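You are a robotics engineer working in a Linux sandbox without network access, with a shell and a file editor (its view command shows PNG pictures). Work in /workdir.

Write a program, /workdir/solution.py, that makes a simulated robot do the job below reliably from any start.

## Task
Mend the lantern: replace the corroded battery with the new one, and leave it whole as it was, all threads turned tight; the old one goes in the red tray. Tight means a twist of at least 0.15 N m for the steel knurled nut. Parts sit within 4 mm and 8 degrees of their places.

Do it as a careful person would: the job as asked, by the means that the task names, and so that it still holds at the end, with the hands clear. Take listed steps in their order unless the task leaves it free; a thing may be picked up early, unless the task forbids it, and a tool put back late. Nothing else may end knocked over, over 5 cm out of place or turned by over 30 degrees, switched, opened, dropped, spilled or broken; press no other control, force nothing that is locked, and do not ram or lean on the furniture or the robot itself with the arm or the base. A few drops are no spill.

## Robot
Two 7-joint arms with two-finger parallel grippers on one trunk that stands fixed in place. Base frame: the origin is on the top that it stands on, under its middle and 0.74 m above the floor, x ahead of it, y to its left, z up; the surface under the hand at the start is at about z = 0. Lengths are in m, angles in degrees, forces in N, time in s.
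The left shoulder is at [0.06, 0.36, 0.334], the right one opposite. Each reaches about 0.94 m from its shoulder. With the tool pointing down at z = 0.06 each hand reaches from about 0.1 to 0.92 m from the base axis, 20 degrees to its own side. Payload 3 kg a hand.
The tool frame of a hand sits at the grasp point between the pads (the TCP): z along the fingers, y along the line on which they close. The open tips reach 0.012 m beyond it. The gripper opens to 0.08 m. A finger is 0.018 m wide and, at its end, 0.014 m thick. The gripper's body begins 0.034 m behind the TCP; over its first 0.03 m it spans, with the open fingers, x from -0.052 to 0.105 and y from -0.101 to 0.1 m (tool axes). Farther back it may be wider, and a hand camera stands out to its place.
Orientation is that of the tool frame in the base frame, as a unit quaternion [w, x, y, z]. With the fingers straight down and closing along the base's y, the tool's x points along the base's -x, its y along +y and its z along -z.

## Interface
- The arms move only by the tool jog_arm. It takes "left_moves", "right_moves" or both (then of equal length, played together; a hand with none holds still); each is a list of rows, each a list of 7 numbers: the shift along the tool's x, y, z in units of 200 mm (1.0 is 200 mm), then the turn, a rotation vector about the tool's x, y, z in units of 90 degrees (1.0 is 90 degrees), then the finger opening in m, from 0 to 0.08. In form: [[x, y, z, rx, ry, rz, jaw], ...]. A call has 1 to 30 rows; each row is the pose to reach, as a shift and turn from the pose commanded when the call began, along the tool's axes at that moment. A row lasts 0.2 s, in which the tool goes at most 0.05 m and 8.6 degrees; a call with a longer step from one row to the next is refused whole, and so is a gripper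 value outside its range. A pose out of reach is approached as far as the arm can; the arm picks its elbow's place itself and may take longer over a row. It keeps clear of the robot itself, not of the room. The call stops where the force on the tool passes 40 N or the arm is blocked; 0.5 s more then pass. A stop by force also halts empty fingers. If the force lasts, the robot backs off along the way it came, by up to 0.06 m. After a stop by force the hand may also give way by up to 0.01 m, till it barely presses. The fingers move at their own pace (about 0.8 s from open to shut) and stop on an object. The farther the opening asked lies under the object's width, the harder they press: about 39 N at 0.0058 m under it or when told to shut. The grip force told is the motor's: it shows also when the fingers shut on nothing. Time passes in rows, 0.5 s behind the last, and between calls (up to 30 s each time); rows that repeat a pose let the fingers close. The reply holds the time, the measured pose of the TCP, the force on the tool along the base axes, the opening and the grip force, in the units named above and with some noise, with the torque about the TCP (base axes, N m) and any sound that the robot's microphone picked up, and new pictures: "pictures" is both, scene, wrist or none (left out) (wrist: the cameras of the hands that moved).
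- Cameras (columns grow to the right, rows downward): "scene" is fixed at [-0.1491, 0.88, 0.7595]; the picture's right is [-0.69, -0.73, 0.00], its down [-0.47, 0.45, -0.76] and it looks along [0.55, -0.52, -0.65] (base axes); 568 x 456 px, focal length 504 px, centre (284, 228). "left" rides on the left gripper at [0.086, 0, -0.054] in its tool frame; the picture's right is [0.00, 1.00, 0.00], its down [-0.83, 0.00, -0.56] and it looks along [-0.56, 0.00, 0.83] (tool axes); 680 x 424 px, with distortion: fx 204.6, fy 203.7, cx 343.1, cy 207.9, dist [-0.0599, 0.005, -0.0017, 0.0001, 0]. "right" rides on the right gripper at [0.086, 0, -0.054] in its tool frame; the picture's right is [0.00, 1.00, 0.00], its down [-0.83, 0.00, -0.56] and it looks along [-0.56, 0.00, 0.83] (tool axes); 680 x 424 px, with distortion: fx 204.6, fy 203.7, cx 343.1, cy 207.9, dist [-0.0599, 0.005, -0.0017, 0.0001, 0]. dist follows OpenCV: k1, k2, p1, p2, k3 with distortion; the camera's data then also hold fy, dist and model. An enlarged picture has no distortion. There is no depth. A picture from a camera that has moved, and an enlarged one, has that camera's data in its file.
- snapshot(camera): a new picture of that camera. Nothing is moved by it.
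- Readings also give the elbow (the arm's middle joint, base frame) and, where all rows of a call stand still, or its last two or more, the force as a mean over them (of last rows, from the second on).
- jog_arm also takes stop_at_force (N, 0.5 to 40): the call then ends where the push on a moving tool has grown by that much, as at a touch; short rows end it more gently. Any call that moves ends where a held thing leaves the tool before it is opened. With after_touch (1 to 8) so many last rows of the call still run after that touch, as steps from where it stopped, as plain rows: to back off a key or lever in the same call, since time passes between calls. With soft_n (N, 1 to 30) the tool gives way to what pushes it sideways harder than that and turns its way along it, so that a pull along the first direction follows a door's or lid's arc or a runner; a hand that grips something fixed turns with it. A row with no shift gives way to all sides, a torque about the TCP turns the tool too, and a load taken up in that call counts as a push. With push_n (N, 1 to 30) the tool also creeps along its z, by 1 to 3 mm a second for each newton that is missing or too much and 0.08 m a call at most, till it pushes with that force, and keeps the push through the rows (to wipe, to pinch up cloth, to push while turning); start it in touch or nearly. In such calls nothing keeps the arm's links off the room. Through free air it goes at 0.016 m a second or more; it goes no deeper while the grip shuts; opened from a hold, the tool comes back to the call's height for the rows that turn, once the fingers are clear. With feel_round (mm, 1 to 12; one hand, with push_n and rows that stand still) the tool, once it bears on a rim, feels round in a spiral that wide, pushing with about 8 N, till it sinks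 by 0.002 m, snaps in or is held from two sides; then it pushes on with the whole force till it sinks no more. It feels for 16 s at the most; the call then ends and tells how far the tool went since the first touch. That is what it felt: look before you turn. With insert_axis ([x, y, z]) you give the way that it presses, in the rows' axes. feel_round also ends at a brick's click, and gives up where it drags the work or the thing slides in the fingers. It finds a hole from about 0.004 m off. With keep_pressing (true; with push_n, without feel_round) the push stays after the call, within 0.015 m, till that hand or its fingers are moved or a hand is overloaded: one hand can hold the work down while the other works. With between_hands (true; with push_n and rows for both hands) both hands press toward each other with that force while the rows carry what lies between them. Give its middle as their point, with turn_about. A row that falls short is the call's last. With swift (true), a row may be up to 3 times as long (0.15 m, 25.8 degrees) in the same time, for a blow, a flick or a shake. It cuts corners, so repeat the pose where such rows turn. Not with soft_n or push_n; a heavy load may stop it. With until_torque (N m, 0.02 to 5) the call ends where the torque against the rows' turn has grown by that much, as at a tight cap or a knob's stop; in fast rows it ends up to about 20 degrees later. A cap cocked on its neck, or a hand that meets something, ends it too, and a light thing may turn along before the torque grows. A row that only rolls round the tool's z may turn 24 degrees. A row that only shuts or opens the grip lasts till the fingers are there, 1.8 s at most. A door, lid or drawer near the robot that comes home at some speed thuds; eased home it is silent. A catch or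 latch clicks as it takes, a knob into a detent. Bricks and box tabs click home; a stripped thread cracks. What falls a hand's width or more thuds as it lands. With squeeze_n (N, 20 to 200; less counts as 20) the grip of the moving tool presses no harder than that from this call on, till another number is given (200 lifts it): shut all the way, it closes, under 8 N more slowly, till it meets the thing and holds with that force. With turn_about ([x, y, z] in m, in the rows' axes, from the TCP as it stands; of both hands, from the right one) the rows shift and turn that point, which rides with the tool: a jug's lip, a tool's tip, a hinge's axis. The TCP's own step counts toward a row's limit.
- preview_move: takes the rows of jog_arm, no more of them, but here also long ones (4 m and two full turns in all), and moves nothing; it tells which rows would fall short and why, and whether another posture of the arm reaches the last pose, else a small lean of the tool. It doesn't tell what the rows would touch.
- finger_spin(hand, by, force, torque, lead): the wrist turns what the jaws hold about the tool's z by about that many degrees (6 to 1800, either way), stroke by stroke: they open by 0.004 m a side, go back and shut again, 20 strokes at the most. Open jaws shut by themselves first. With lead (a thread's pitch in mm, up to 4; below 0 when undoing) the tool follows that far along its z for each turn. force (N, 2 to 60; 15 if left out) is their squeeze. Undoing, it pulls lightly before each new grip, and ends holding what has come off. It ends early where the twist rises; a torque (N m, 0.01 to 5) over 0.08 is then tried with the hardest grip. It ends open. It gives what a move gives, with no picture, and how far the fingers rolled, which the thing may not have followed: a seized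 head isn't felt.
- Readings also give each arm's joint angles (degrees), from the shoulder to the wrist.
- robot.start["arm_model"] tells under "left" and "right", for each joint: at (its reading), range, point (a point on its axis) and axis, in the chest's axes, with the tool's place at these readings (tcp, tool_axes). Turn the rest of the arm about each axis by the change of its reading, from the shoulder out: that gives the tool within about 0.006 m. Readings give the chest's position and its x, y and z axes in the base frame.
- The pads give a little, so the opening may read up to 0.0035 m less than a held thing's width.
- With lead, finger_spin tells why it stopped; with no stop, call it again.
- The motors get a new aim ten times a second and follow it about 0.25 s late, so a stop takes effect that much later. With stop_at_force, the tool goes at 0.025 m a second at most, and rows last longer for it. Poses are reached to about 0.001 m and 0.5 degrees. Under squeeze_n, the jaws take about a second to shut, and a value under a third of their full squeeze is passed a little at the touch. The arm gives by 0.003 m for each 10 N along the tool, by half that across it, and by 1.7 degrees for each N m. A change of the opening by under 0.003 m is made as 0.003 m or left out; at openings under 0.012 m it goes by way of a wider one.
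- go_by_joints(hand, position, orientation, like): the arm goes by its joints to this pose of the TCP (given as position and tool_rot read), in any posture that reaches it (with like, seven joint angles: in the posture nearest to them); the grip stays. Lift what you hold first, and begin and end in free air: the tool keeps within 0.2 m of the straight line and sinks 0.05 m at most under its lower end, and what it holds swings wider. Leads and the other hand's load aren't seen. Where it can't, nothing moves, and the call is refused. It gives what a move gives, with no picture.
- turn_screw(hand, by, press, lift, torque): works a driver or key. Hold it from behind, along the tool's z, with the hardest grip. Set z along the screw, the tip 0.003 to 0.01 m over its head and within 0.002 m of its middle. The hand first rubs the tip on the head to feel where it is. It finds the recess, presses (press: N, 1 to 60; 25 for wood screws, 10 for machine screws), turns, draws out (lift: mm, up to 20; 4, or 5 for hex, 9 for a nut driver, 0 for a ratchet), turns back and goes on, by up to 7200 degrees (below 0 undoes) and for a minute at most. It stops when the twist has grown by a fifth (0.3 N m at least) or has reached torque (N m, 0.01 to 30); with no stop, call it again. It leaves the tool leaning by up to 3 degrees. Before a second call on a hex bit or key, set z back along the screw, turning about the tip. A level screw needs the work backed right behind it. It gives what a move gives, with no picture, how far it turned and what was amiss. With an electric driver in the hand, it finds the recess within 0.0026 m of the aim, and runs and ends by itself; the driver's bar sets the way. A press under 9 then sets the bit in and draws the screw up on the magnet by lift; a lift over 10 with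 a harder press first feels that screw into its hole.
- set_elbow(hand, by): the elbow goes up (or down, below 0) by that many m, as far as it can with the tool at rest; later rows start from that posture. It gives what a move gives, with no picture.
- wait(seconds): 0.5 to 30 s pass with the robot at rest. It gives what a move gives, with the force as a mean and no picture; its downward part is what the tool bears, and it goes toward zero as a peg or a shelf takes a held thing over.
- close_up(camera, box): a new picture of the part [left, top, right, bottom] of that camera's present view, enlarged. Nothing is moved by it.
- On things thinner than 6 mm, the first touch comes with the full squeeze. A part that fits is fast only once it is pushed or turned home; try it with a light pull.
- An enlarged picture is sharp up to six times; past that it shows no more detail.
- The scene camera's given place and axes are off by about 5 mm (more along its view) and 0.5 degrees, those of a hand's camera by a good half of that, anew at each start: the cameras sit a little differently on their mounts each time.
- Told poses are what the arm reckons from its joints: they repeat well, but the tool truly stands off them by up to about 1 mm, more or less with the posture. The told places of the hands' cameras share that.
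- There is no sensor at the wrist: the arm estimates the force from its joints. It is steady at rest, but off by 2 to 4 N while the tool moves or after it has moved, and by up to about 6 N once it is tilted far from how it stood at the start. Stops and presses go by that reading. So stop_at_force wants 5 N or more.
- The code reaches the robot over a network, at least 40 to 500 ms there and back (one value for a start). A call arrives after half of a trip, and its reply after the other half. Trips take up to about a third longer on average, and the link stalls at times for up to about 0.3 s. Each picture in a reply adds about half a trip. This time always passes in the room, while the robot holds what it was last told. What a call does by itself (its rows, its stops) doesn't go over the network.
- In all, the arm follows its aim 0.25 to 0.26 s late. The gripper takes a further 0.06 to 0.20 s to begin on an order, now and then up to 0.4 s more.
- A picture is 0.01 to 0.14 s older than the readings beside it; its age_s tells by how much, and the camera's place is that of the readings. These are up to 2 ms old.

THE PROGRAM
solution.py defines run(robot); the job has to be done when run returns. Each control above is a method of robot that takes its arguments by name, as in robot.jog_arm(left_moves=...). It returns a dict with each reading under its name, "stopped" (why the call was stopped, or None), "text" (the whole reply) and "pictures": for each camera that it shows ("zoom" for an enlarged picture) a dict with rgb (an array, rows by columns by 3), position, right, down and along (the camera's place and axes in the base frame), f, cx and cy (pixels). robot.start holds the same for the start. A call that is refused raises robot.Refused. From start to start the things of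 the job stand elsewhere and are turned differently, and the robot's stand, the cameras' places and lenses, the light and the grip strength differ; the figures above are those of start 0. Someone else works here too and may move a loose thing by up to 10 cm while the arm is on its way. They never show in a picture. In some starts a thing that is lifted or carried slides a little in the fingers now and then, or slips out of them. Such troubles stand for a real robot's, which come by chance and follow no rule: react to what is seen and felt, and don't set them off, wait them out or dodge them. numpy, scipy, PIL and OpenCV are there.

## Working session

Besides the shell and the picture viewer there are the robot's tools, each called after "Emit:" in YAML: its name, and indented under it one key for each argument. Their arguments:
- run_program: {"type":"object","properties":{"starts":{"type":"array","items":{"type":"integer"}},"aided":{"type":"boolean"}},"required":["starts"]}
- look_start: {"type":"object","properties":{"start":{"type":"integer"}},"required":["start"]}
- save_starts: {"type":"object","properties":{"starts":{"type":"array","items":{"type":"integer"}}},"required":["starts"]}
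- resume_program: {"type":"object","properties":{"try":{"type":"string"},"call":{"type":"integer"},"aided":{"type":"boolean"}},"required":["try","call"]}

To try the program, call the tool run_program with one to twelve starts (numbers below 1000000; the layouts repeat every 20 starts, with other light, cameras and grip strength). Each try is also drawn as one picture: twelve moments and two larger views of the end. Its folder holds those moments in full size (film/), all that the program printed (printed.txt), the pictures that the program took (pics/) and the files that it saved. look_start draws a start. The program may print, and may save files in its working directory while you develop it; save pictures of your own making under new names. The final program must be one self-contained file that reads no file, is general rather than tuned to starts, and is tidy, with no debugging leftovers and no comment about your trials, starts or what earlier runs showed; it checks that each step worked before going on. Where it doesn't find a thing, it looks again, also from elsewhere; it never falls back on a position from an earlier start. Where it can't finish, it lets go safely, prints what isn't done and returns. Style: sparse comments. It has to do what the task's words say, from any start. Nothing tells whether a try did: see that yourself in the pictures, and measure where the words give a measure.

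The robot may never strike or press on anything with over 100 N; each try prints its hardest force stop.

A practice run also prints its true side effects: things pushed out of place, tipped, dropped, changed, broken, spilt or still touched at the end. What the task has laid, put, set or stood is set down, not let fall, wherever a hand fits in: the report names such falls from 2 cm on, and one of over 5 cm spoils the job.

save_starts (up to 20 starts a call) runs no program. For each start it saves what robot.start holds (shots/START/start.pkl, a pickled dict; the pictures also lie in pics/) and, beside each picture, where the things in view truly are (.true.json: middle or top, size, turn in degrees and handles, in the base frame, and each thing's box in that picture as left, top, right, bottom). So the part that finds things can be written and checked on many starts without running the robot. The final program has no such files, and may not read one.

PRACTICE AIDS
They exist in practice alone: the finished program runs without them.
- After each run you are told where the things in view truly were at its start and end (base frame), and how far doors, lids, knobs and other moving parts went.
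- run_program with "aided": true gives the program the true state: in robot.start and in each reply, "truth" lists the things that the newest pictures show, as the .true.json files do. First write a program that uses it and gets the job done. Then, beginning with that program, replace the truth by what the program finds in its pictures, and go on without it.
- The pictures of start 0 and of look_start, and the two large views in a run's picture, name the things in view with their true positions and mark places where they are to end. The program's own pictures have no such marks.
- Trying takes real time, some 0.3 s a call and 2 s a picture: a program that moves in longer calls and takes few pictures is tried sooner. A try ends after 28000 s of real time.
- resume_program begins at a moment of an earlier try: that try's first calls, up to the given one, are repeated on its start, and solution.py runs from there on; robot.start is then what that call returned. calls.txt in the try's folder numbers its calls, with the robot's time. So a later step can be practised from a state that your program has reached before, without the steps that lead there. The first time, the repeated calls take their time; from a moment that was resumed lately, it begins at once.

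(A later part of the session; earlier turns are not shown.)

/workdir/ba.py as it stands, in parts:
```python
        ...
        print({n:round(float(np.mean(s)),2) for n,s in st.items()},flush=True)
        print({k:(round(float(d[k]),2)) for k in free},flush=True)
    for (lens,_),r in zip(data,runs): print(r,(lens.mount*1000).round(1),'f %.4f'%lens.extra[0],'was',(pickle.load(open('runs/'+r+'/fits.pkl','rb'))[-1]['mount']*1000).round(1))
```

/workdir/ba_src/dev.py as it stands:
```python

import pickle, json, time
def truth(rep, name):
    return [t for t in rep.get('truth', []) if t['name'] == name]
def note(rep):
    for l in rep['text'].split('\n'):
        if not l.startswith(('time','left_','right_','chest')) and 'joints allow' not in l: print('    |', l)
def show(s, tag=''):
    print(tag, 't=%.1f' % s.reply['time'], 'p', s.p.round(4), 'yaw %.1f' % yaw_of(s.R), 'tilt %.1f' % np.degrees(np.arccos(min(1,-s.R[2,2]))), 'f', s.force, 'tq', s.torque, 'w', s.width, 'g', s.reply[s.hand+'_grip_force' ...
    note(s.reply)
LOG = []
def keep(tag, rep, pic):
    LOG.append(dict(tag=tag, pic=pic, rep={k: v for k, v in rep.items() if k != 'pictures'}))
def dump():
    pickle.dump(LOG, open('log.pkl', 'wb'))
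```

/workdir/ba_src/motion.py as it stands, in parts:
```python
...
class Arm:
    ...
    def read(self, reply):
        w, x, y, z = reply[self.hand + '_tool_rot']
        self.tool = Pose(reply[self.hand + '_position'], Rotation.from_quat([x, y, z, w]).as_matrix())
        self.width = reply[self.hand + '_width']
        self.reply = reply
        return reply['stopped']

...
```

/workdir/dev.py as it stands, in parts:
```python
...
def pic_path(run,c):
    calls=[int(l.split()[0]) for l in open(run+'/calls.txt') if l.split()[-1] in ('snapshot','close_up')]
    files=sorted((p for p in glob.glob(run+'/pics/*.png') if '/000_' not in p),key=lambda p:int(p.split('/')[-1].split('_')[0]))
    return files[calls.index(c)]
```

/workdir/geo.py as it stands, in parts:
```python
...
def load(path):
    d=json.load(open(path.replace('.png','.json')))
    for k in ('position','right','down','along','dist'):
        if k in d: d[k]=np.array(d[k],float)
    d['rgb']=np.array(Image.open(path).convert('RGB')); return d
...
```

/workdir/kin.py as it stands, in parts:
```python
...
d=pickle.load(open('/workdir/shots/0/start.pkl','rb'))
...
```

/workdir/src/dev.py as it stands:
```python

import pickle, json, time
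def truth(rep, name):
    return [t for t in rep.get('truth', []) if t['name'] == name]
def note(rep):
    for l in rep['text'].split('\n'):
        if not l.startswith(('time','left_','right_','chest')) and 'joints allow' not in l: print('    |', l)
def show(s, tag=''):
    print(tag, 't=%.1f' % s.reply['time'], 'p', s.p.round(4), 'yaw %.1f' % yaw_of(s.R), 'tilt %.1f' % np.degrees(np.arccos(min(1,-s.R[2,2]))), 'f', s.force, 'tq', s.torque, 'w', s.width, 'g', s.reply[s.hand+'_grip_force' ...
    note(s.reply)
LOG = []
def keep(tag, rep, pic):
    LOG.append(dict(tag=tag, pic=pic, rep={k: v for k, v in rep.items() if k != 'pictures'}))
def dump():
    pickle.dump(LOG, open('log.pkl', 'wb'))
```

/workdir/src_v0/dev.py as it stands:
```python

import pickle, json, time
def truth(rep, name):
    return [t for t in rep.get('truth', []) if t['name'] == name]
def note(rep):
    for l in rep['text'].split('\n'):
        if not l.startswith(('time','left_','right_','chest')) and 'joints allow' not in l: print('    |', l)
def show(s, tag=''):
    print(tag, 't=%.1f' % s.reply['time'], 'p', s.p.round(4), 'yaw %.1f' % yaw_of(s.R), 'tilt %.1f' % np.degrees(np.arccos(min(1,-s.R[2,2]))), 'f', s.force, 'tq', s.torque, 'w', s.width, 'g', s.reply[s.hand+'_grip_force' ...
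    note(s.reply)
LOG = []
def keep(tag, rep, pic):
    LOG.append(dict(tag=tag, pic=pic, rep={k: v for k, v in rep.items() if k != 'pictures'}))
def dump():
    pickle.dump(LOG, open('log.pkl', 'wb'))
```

```bash
cd /workdir && python3 - <<'E'
s=open('ba.py').read()
s=s.replace("""    print({k:(round(float(d[k]),2)) for k in free})
    for (lens,_),r in zip(data,runs): print(""","""        print({k:(round(float(d[k]),2)) for k in free},flush=True)
    for (lens,_),r in zip(data,runs): print(""")
open('ba.py','w').write(s)
E
mkdir -p ba_src && cp src/*.py ba_src/ && OMP_NUM_THREADS=1 nohup python3 ba.py 016_start0 016_start2 016_start3 016_start4 016_start5 016_start7 015_start8 015_start1 > ba.out 2>&1 &
sleep 5; cat /workdir/kin.py | head -60; cat /workdir/ik.py | head -50
```

```text
import numpy as np, pickle
from scipy.spatial.transform import Rotation as Rot
d=pickle.load(open('/workdir/shots/0/start.pkl','rb'))
M=d['arm_model']['left']; chest=np.array(d['chest position'])
at=np.array(M['at']); P=np.array(M['point'])+chest; A=np.array(M['axis']); A/=np.linalg.norm(A,axis=1)[:,None]
lim=np.array(M['range'])
def fk(q):
    R=np.eye(3); t=np.zeros(3); pts=[]; ax=[]
    for i in range(7):
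        pts.append(R@P[i]+t); ax.append(R@A[i])
        Ri=Rot.from_rotvec(A[i]*np.radians(q[i]-at[i])).as_matrix()
        t=R@(P[i]-Ri@P[i])+t; R=R@Ri
    return R@(np.array(M['tcp'])+chest)+t, R@np.array(M['tool_axes']).T, np.array(pts), np.array(ax)
if __name__=='__main__':
    np.set_printoptions(precision=4,suppress=True)
    for q in ([0,0,0,0,0,0,0],[0,0,0,90,0,90,0],[-69.4, -86.2, 66.3, 168.5, 66.1, 90.9, -64.7],[39.2, -78.1, -62.2, 173.8, -61.1, 80.9, -56.6]):
        p,R,pts,ax=fk(q); print(q,p); print(R); print(pts); print(ax)
import numpy as np
from kin import fk, lim
from scipy.spatial.transform import Rotation as Rot
S=np.array([0.06,0.36,0.334])
def Rz(d): return Rot.from_euler('z', d, degrees=True).as_matrix()
def Ry(d): return Rot.from_euler('y', d, degrees=True).as_matrix()
DOWN=np.diag([-1.,1,-1])
def ik(p,R,q7):
    R6=R@Rz(q7); W=p+R6@np.array([0.088,0,-0.207]); v=W-S; d=np.linalg.norm(v)
    a=np.hypot(.316,.0825); b=np.hypot(.384,.0825); oa=np.arctan2(.0825,.316); ob=np.arctan2(.0825,.384)
    c=(a*a+b*b-d*d)/(2*a*b)
    if abs(c)>1: return []
    q4=np.pi-np.arccos(c)+oa+ob
    # in forearm frame: S relative to W
    e=np.array([.0825,0,-.384]); s=e+Ry(-np.degrees(q4))@np.array([-.0825,0,-.316]); vf=-s
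    vl=R6.T@v
    h=np.hypot(vl[0],vl[2])
    if abs(vf[2])>h: return []
    out=[]
    for sg in (1,-1):
        ang=np.arctan2(vl[0],vl[2])+sg*np.arccos(vf[2]/h)
        q6=-np.degrees(ang); R5=R6@Ry(-q6)
        v5=R5.T@v
        q5=np.degrees(np.arctan2(v5[1],v5[0])-np.arctan2(vf[1],vf[0]))
        R4=R5@Rz(q5); R3=R4@Ry(-np.degrees(q4)); z=R3[:,2]
        for s2 in (1,-1):
            q2=s2*np.degrees(np.arccos(np.clip(z[2],-1,1))); q1=-np.degrees(np.arctan2(s2*z[1],s2*z[0]))
            R2=Rz(-q1)@Ry(q2); X=R2.T@R3; q3=-np.degrees(np.arctan2(X[1,0],X[0,0]))
            q=np.array([q1,q2,q3,np.degrees(q4),q5,q6,q7]); q[:6]=(q[:6]+180)%360-180
            out.append(q)
    return out
def margin(q): return np.minimum(q-lim[:,0],lim[:,1]-q)
if __name__=='__main__':
    np.set_printoptions(precision=1,suppress=True,linewidth=200)
    p,R,_,_=fk([-69.4, -86.2, 66.3, 168.5, 66.1, 90.9, -64.7]); print(np.array(ik(p,R,-64.7)))
    for z in (0.01,0.06,0.1,0.14,0.18,0.22,0.26,0.3):
        print('z',z)
        for r in (0.14,0.16,0.18,0.20,0.22,0.24,0.26,0.28,0.30):
            best=None; ok=[]
            for q7 in range(-180,1,2):
                for q in ik(S*[1,1,0]+[r,0,z],DOWN,q7):
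                    m=margin(q)[:6].min()
                    if m>0.5: ok.append(q7)
                    if best is None or m>best[0]: best=(m,q)
            print('  r',r,'%.1f'%best[0],best[1],(min(ok),max(ok)) if ok else None)
```

```bash
cd /workdir && for r in runs/01[56]_start*; do echo "$r: $(grep -n "T leaflet" $r/trace.txt | sed 's/ *T leaflet//; s/(0.582, -0.12, 0.133, -90.0, [0-9]*)//' | tr '\n' ' ' | cut -c1-260)"; done; grep -n -B14 "T leaflet.*0.61[01]" runs/015_start8/trace.txt | grep -v "T " | head -16 | cut -c1-200; cat ba.out
```

```text
runs/015_start0: 11:  (0.546, 0.417, 0.133, -90.0, 0) 135: (0.571, 0.98, 0.133, -90.0, 0) 
runs/015_start1: 10:  (0.607, 0.409, 0.133, -94.0, 0) 295: (0.571, 0.98, 0.133, -90.0, 0) 
runs/015_start8: 10:  (0.608, 0.339, 0.133, -84.0, 0) 321: (0.571, 0.98, 0.133, -90.0, 0) 330: (0.611, 0.341, 0.133, -85.0, 0) 335:  
runs/016_start0: 11:  (0.546, 0.417, 0.133, -90.0, 0) 135: (0.571, 0.98, 0.133, -90.0, 0) 
runs/016_start2: 10:  (0.581, 0.401, 0.133, -100.0, 0) 265: (0.572, 0.98, 0.133, -90.0, 0) 
runs/016_start3: 10:  (0.55, 0.368, 0.133, -92.0, 0) 261: (0.571, 0.98, 0.133, -90.0, 0) 
runs/016_start4: 11:  17: (0.613, 0.321, 0.133, -89.0, 0) 291: (0.572, 0.98, 0.133, -90.0, 0) 
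runs/016_start5: 10:  (0.576, 0.425, 0.133, -81.0, 0) 267: (0.571, 0.98, 0.133, -90.0, 0) 
runs/016_start6: 10:  (0.584, 0.364, 0.133, -80.0, 0) 233: (0.571, 0.98, 0.133, -90.0, 0) 
runs/016_start7: 11:  (0.604, 0.443, 0.133, -83.0, 0) 404: (0.572, 0.98, 0.133, -90.0, 0) 
runs/016_start9: 10:  (0.606, 0.428, 0.133, -93.0, 0) 297: (0.571, 0.98, 0.133, -90.0, 0) 
316-PARK contact bridge t372
317-SET_DOWN t372
318-  #165 t378 jog19  [0.5812, 0.6391, 0.0501] yaw -60.3 tilt 0.4 f [-0.7, 0.1, 0.3] tz 0.1 w 0.0194  
319-  #166 close_up [193, 157, 504, 351]
322-    fit BRIDGE [0.5806 0.6401 0.037 ] yaw -60.3 tilt 0.4 moved [-0.1  0.1 -0.3] 0.0 share 0.75 
323-    slide [ 0.1 -0.   0.3] [ 0.1  0.2 -0. ]
324-  #167 t379 jog1  [0.5807, 0.6397, 0.0278] yaw -60.3 tilt 0.1 f [-1.1, -0.6, 0.9] tz 0.13 w 0.0194  
325-  #168 t381 jog7 {'stop_at_force': 6} [0.5806, 0.6396, 0.0159] yaw -60.3 tilt 0.1 f [-0.2, 0.1, -0.2] tz 0.18 w 0.0194 STOP stopped in row 7 (left hand): the arm was blocked; the comma the left fo
326-  #169 t382 jog2  [0.5806, 0.6396, 0.0159] yaw -60.3 tilt 0.1 f [-0.1, 0.1, 0.2] tz 0.18 w 0.0413  stops so far: 1
327-  #170 t383 jog3  [0.5806, 0.6399, 0.0757] yaw -60.3 tilt 0.1 f [-1.2, -0.2, 0.7] tz 0.08 w 0.0413  stops so far: 1
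328-  #171 close_up [215, 115, 474, 276]
```

```bash
cd /workdir && grep "#168 " runs/015_start8/trace.txt | cut -c100-500; grep -n "#168" -B0 runs/015_start8/trace.txt >/dev/null; python3 - <<'E'
exec(open('/workdir/dev.py').read())
ims=[np.array(Image.open(pic_path('runs/015_start8',c)).convert('RGB')) for c in (2+1,)]
import os
fs=sorted(glob.glob('/workdir/runs/015_start8/film/*')); print([os.path.basename(f) for f in fs])
pics=sorted(glob.glob('/workdir/runs/015_start8/pics/*.png'))[:7]; print([os.path.basename(f) for f in pics])
E
grep -h "stopped\|STOP" runs/01[56]_start*/trace.txt | sed 's/.*STOP //; s/row [0-9]*/row/' | cut -c1-60 | sort | uniq -c; cat ba.out
```

```text
2] tz 0.18 w 0.0194 STOP stopped in row 7 (left hand): the arm was blocked; the comma the left forearm leant on something, up to 14 N | stops so far: 1
['00_0s.png', '01_28s.png', '02_59s.png', '03_84s.png', '04_121s.png', '05_157s.png', '06_199s.png', '07_268s.png', '08_337s.png', '09_420s.png', '10_520s.png', '11_645s.png']
['000_left.png', '000_right.png', '000_scene.png', '003_left.png', '006_left.png', '008_left.png', '012_zoom.png']
      1 stopped in row (left hand): the arm was blocked; the comma t
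     11 stopped in row (left hand): the force on the tool changed 
    138 stopped in row (left hand): the force on the tool changed  
      5 stopped in row (left hand): the force on the tool changed  s
      3 stopped in row (left hand): the force on the tool changed st
      1 stopped in row (left hand): the force on the tool passed  st
      2 stopped in row (left hand): the force on the tool passed i s
      1 stopped in row (left hand): the held thing left the tool;  
```

```bash
cd /workdir && cat ba.out; python3 - <<'E'
import json,glob
for f in sorted(glob.glob('/workdir/runs/016_start5/pics/*.json'))[20:22]:
    d=json.load(open(f)); print(f[-14:],{k:v for k,v in d.items()})
import pickle
d=pickle.load(open('/workdir/shots/5/start.pkl','rb')); print({k:v for k,v in d['pictures']['left'].items() if k!='rgb'}, d['left_position'], d['left_tool_rot'])
E
```

```text
/093_zoom.json {'position': [0.314, 0.7154, 0.103], 'right': [0.6413, 0.7673, -0.0016], 'down': [0.6317, -0.5267, 0.5688], 'along': [0.4356, -0.3658, -0.8225], 'f': 969.3, 'cx': 330.7, 'cy': -95.8, 'age_s': 0.133}
/098_zoom.json {'position': [0.3143, 0.7159, 0.1289], 'right': [0.6419, 0.7668, -0.0014], 'down': [0.6351, -0.5306, 0.5612], 'along': [0.4297, -0.3611, -0.8276], 'f': 1004.9, 'cx': 330.4, 'cy': 218.3, 'age_s': 0.128}
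{'position': array([0.3531, 0.509 , 0.4168]), 'right': array([-0.0016,  1.    , -0.0013]), 'down': array([0.826 , 0.002 , 0.5636]), 'along': array([ 5.636e-01, -2.000e-04, -8.260e-01]), 'f': 204.6, 'cx': 343.1, 'cy': 207.9, 'fy': 203.7, 'dist': array([-0.0599,  0.005 , -0.0017,  0.0001,  0.    ]), 'model': 'radial', 'age_s': 0.131} [0.4392, 0.508, 0.3625] [0.0, -0.001, 1.0, 0.0]
```

```bash
cd /workdir; ps aux | grep ba.py | head -3 | cut -c1-150; cat > src/motion.py <<'E'
from functools import cached_property, lru_cache

import cv2
import numpy as np
from scipy import ndimage
from scipy.spatial import ConvexHull
from scipy.spatial.transform import Rotation

UP = np.array([0.0, 0.0, 1.0])
DOWN = np.diag([-1.0, 1.0, -1.0])


class Trouble(Exception):
    pass


def turn(axis, degrees):
    return Rotation.from_euler(axis, degrees, degrees=True).as_matrix()


def down(yaw, pitch=0.0):
    """Fingers down, hand camera looking toward yaw; pitch leans the wrist that way too."""
    return turn('z', yaw) @ turn('y', pitch) @ DOWN


def wrap(angle, period=360.0):
    return (angle + period / 2) % period - period / 2


def heading(v):
    return np.degrees(np.arctan2(v[..., 1], v[..., 0]))


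def yaw_of(R):
    return heading(R[:, 1]) - 90


def rotvec(R):
    return Rotation.from_matrix(R).as_rotvec()


def spin(v):
    return Rotation.from_rotvec(v).as_matrix()


class Pose:
    def __init__(self, p, R=np.eye(3)):
        self.p, self.R = np.array(p, float), R

    def __matmul__(self, other):
        return Pose(self.place(other.p), self.R @ other.R)

    def place(self, points):
        return np.asarray(points, float) @ self.R.T + self.p

    def local(self, points):
        return (np.asarray(points, float) - self.p) @ self.R

    def inverse(self):
        return Pose(self.local(np.zeros(3)), self.R.T)

    def nudged(self, d):
        return Pose(self.p + d[:3], spin(d[3:]) @ self.R)

    def way_to(self, other):
        return np.concatenate([other.p - self.p, rotvec(other.R @ self.R.T)])

    def apart(self, other):
        """Distance and angle."""
        d = self.way_to(other)
        return np.array([np.linalg.norm(d[:3]), np.degrees(np.linalg.norm(d[3:]))])

    def raised(self, height):
        return Pose(self.p + UP * height, self.R)

    def at_least(self, z):
        return self.raised(max(z - self.p[2], 0))

    def backed(self, length):
        return Pose(self.p - self.R[:, 2] * length, self.R)

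    def turned(self, degrees):
        return Pose(self.p, turn('z', degrees) @ self.R)

    @property
    def yaw(self):
        return heading(self.R[:, 0])


def standing(x, y, z=0.0, yaw=0.0):
    return Pose([x, y, z], turn('z', yaw))


class Arm:
    WRIST, CRANK = 0.207, 0.088
    FOREARM = np.array([(inward, side, rise) for inward, rise in ((0.04, -0.05), (0.09, -0.065), (0.14, -0.045), (0.18, -0.01))
                        for side in (-0.07, -0.035, 0, 0.035, 0.07)])

    def __init__(self, robot, hand):
        self.robot, self.hand, self.jaw = robot, hand, 0.08
        self.shoulder = np.add(robot.start['chest position'], robot.start['arm_model'][hand]['point'][0])
        self.mid_roll = -45 if hand == 'left' else 45
        self.read(robot.start)
        self.aim = self.tool

    def read(self, reply):
        w, x, y, z = reply[self.hand + '_tool_rot']
        self.tool = Pose(reply[self.hand + '_position'], Rotation.from_quat([x, y, z, w]).as_matrix())
        self.width, self.load = reply[self.hand + '_width'], reply[self.hand + '_ft_force'][2]
        return reply['stopped']

    def reaches(self, p, R, margin=0.0):
        """Whether the tool can stand at p, and come to it from above."""
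        to_shoulder = self.shoulder - p + self.WRIST * R[:, 2] - np.multiply.outer(np.linspace(0, 0.16, 5), UP)[:, None]
        along = to_shoulder @ R[:, 2]
        span = np.hypot(along, np.sqrt(np.sum(to_shoulder ** 2, -1) - along ** 2) - self.CRANK)
        roll = wrap(yaw_of(R) - heading(p - self.shoulder) - self.mid_roll)
        return np.all((span > 0.219 + margin) & (span < 0.67 - margin), 0) & (np.abs(roll) < 154 - 800 * margin)

    def forearm(self, p, R):
        """Points under the wrist and the forearm while the tool is at p."""
        wrist = p - self.WRIST * R[:, 2]
        inward = (self.shoulder - wrist) * [1, 1, 0]
        inward /= np.linalg.norm(inward, axis=-1, keepdims=True)
        axes = np.stack(np.broadcast_arrays(inward, np.cross(UP, inward), UP), -2)
        return wrist[..., None, :] + self.FOREARM @ axes

    def polar(self, pose):
        """The wrist's bearing, distance and height from the shoulder, the tool's lean, and its roll."""
        wrist = pose.backed(self.WRIST).p - self.shoulder
        R = turn('z', -heading(wrist)) @ pose.R
        lean = np.cross(R[:, 2], UP)
        lean /= np.sinc(np.arccos(min(-R[2, 2], 1)) / np.pi)
        roll = wrap(yaw_of(spin(-lean) @ R) - self.mid_roll)
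        return np.array([heading(wrist), np.hypot(*wrist[:2]), wrist[2], *lean, roll])

    def from_polar(self, bearing, distance, height, *lean_and_roll):
        *lean, roll = lean_and_roll
        arm = Pose(self.shoulder, turn('z', bearing)) @ Pose([distance, 0, height], spin(lean) @ down(roll + self.mid_roll))
        return arm.backed(-self.WRIST)

    def steps(self, way, step, arc=False):
        """Poses along the way, no more than step apart; with arc, the way leads round the shoulder."""
        poses = []
        for start, end in zip(way, way[1:]):
            def pose(t):
                if arc:
                    return self.from_polar(*(self.polar(start) * (1 - t) + self.polar(end) * t))
                return start.nudged(start.way_to(end) * t)

            pace = 100 * np.max([pose(t).apart(pose(t + 0.01)) for t in (0, 0.5, 0.99)], 0)
            n = max(1, int(np.ceil(np.max(pace / [step, min(8.0, step * 400)]))))
            poses += [pose(k / n) for k in range(1, n + 1)]
        return poses

    def row(self, pose, jaw):
        step = self.aim.inverse() @ pose
        return [*(step.p / 0.2).tolist(), *(rotvec(step.R) / (np.pi / 2)).tolist(), float(jaw)]

    def jog(self, poses_and_jaws, pressing=False, **options):
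        """Returns whether a touch ended the move. Rows count from the commanded pose, which aim keeps track of."""
        rows = [self.row(*item) for item in poses_and_jaws]
        stopped = self.read(self.robot.jog_arm(**{self.hand + '_moves': rows}, **options))
        self.aim, self.jaw = poses_and_jaws[-1]
        miss = np.max(self.aim.apart(self.tool) / [0.002, 1.7]) * (not pressing)
        self.aim = self.aim.nudged(self.aim.way_to(self.tool) * (1.0 if stopped or miss > 1 else 0.0 if pressing else 0.3))
        if stopped and 'force on the tool changed' in stopped:
            return True
        if stopped or miss > 3:
            raise Trouble(stopped or 'the arm fell short')
        return False

    def go(self, *way, jaw=None, step=0.04, arc=False, **options):
        poses = self.steps([self.aim, *way], step, arc)
        jaw = self.jaw if jaw is None else jaw
        return any(self.jog([(pose, jaw) for pose in poses[k:k + 30]], **options) for k in range(0, len(poses), 30))

    def grip(self, jaw):
        self.jog([(self.aim, jaw)] * 2)
E
sleep 400; cat ba.out
```

```text
agent     5111  0.0  0.0   4320  2652 ?        S    07:45   0:00 grep ba.py
[39, 74, 32, 72, 98, 97, 53, 37]
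{'LIDDED': 0.62, 'WHOLE': 0.74, 'NUT': 0.54, 'HANDLE': 0.63, 'HOODED': 0.74, 'HOOD': 0.62, 'BODY': 0.86, 'BRIDGE': 0.58, 'BATTERY': 0.51}
{'bw': 23.52, 'bc': 1.99, 'tr': 2.81, 'tx': 13.05, 'tt': 105.14, 'r0': -21.17, 'r1': -4.96, 'ry': 19.23, 'lx': 51.56, 'ly': 28.83, 'm0': 23.22, 'm1': 37.15, 'my1': 61.05, 'm2': 39.4, 'my2': 75.19, 'mz': 40.15, 'sr': 2.91, 'st': 146.77, 'sc': 2.36, 'well': 24.54, 'k0': -38.01, 'k1': -27.9, 'ky': 20.1, 'gx': 48.64, 'gy': 10.1, 'gh': 3.72, 'gt': 12.6, 'gth': 4.24, 'g0': 18.0, 'g1': 39.19, 'gw': 4.09, 'hx': 52.78, 'hy': 28.92, 'hh': 4.17, 'ax': 51.89, 'ay': 11.9, 'aw': 6.59, 'a0': 32.8, 'a1': 39.74, 'bx': 7.82, 'by': 41.86, 'b0': 30.42, 'b1': 43.92, 'bcn': 3.02, 'ah': 3.56, 'n0': 8.0, 'n1': 10.65, 'nc': 2.26, 'nh': 3.04}
{'LIDDED': 0.69, 'WHOLE': 0.79, 'NUT': 0.62, 'HANDLE': 0.76, 'HOODED': 0.79, 'HOOD': 0.72, 'BODY': 0.88, 'BRIDGE': 0.78, 'BATTERY': 0.68}
{'bw': 23.46, 'bc': 1.93, 'tr': 2.85, 'tx': 13.08, 'tt': 104.97, 'r0': -21.1, 'r1': -4.94, 'ry': 19.14, 'lx': 51.34, 'ly': 28.75, 'm0': 23.13, 'm1': 37.02, 'my1': 60.87, 'm2': 39.26, 'my2': 74.95, 'mz': 40.3, 'sr': 2.91, 'st': 146.62, 'sc': 2.4, 'well': 24.44, 'k0': -37.87, 'k1': -27.78, 'ky': 20.05, 'gx': 48.63, 'gy': 10.08, 'gh': 3.66, 'gt': 12.77, 'gth': 4.45, 'g0': 17.93, 'g1': 39.13, 'gw': 4.08, 'hx': 52.67, 'hy': 28.85, 'hh': 4.16, 'ax': 51.79, 'ay': 11.86, 'aw': 6.53, 'a0': 32.7, 'a1': 39.6, 'bx': 7.75, 'by': 41.79, 'b0': 30.32, 'b1': 43.87, 'bcn': 3.08, 'ah': 3.49, 'n0': 7.44, 'n1': 10.58, 'nc': 2.52, 'nh': 3.03}
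{'LIDDED': 0.73, 'WHOLE': 0.8, 'NUT': 0.64, 'HANDLE': 0.81, 'HOODED': 0.8, 'HOOD': 0.76, 'BODY': 0.88, 'BRIDGE': 0.84, 'BATTERY': 0.75}
{'bw': 23.44, 'bc': 1.93, 'tr': 2.9, 'tx': 13.1, 'tt': 104.86, 'r0': -21.08, 'r1': -4.93, 'ry': 19.11, 'lx': 51.27, 'ly': 28.72, 'm0': 23.04, 'm1': 36.97, 'my1': 60.8, 'm2': 39.22, 'my2': 74.85, 'mz': 40.38, 'sr': 2.93, 'st': 146.58, 'sc': 2.43, 'well': 24.4, 'k0': -37.81, 'k1': -27.74, 'ky': 20.03, 'gx': 48.6, 'gy': 10.06, 'gh': 3.64, 'gt': 12.89, 'gth': 4.55, 'g0': 17.89, 'g1': 39.09, 'gw': 4.08, 'hx': 52.64, 'hy': 28.83, 'hh': 4.19, 'ax': 51.74, 'ay': 11.84, 'aw': 6.49, 'a0': 32.66, 'a1': 39.53, 'bx': 7.73, 'by': 41.77, 'b0': 30.29, 'b1': 43.86, 'bcn': 3.13, 'ah': 3.5, 'n0': 7.44, 'n1': 10.56, 'nc': 2.6, 'nh': 3.03}
{'LIDDED': 0.74, 'WHOLE': 0.8, 'NUT': 0.64, 'HANDLE': 0.81, 'HOODED': 0.8, 'HOOD': 0.76, 'BODY': 0.89, 'BRIDGE': 0.86, 'BATTERY': 0.78}
{'bw': 23.42, 'bc': 1.91, 'tr': 2.92, 'tx': 13.1, 'tt': 104.82, 'r0': -21.07, 'r1': -4.93, 'ry': 19.09, 'lx': 51.25, 'ly': 28.7, 'm0': 22.99, 'm1': 36.95, 'my1': 60.76, 'm2': 39.2, 'my2': 74.79, 'mz': 40.42, 'sr': 2.94, 'st': 146.56, 'sc': 2.45, 'well': 24.38, 'k0': -37.79, 'k1': -27.72, 'ky': 20.02, 'gx': 48.59, 'gy': 10.06, 'gh': 3.63, 'gt': 12.97, 'gth': 4.61, 'g0': 17.88, 'g1': 39.08, 'gw': 4.08, 'hx': 52.65, 'hy': 28.82, 'hh': 4.22, 'ax': 51.71, 'ay': 11.84, 'aw': 6.48, 'a0': 32.64, 'a1': 39.5, 'bx': 7.72, 'by': 41.76, 'b0': 30.26, 'b1': 43.86, 'bcn': 3.16, 'ah': 3.51, 'n0': 7.44, 'n1': 10.55, 'nc': 2.65, 'nh': 3.03}
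```

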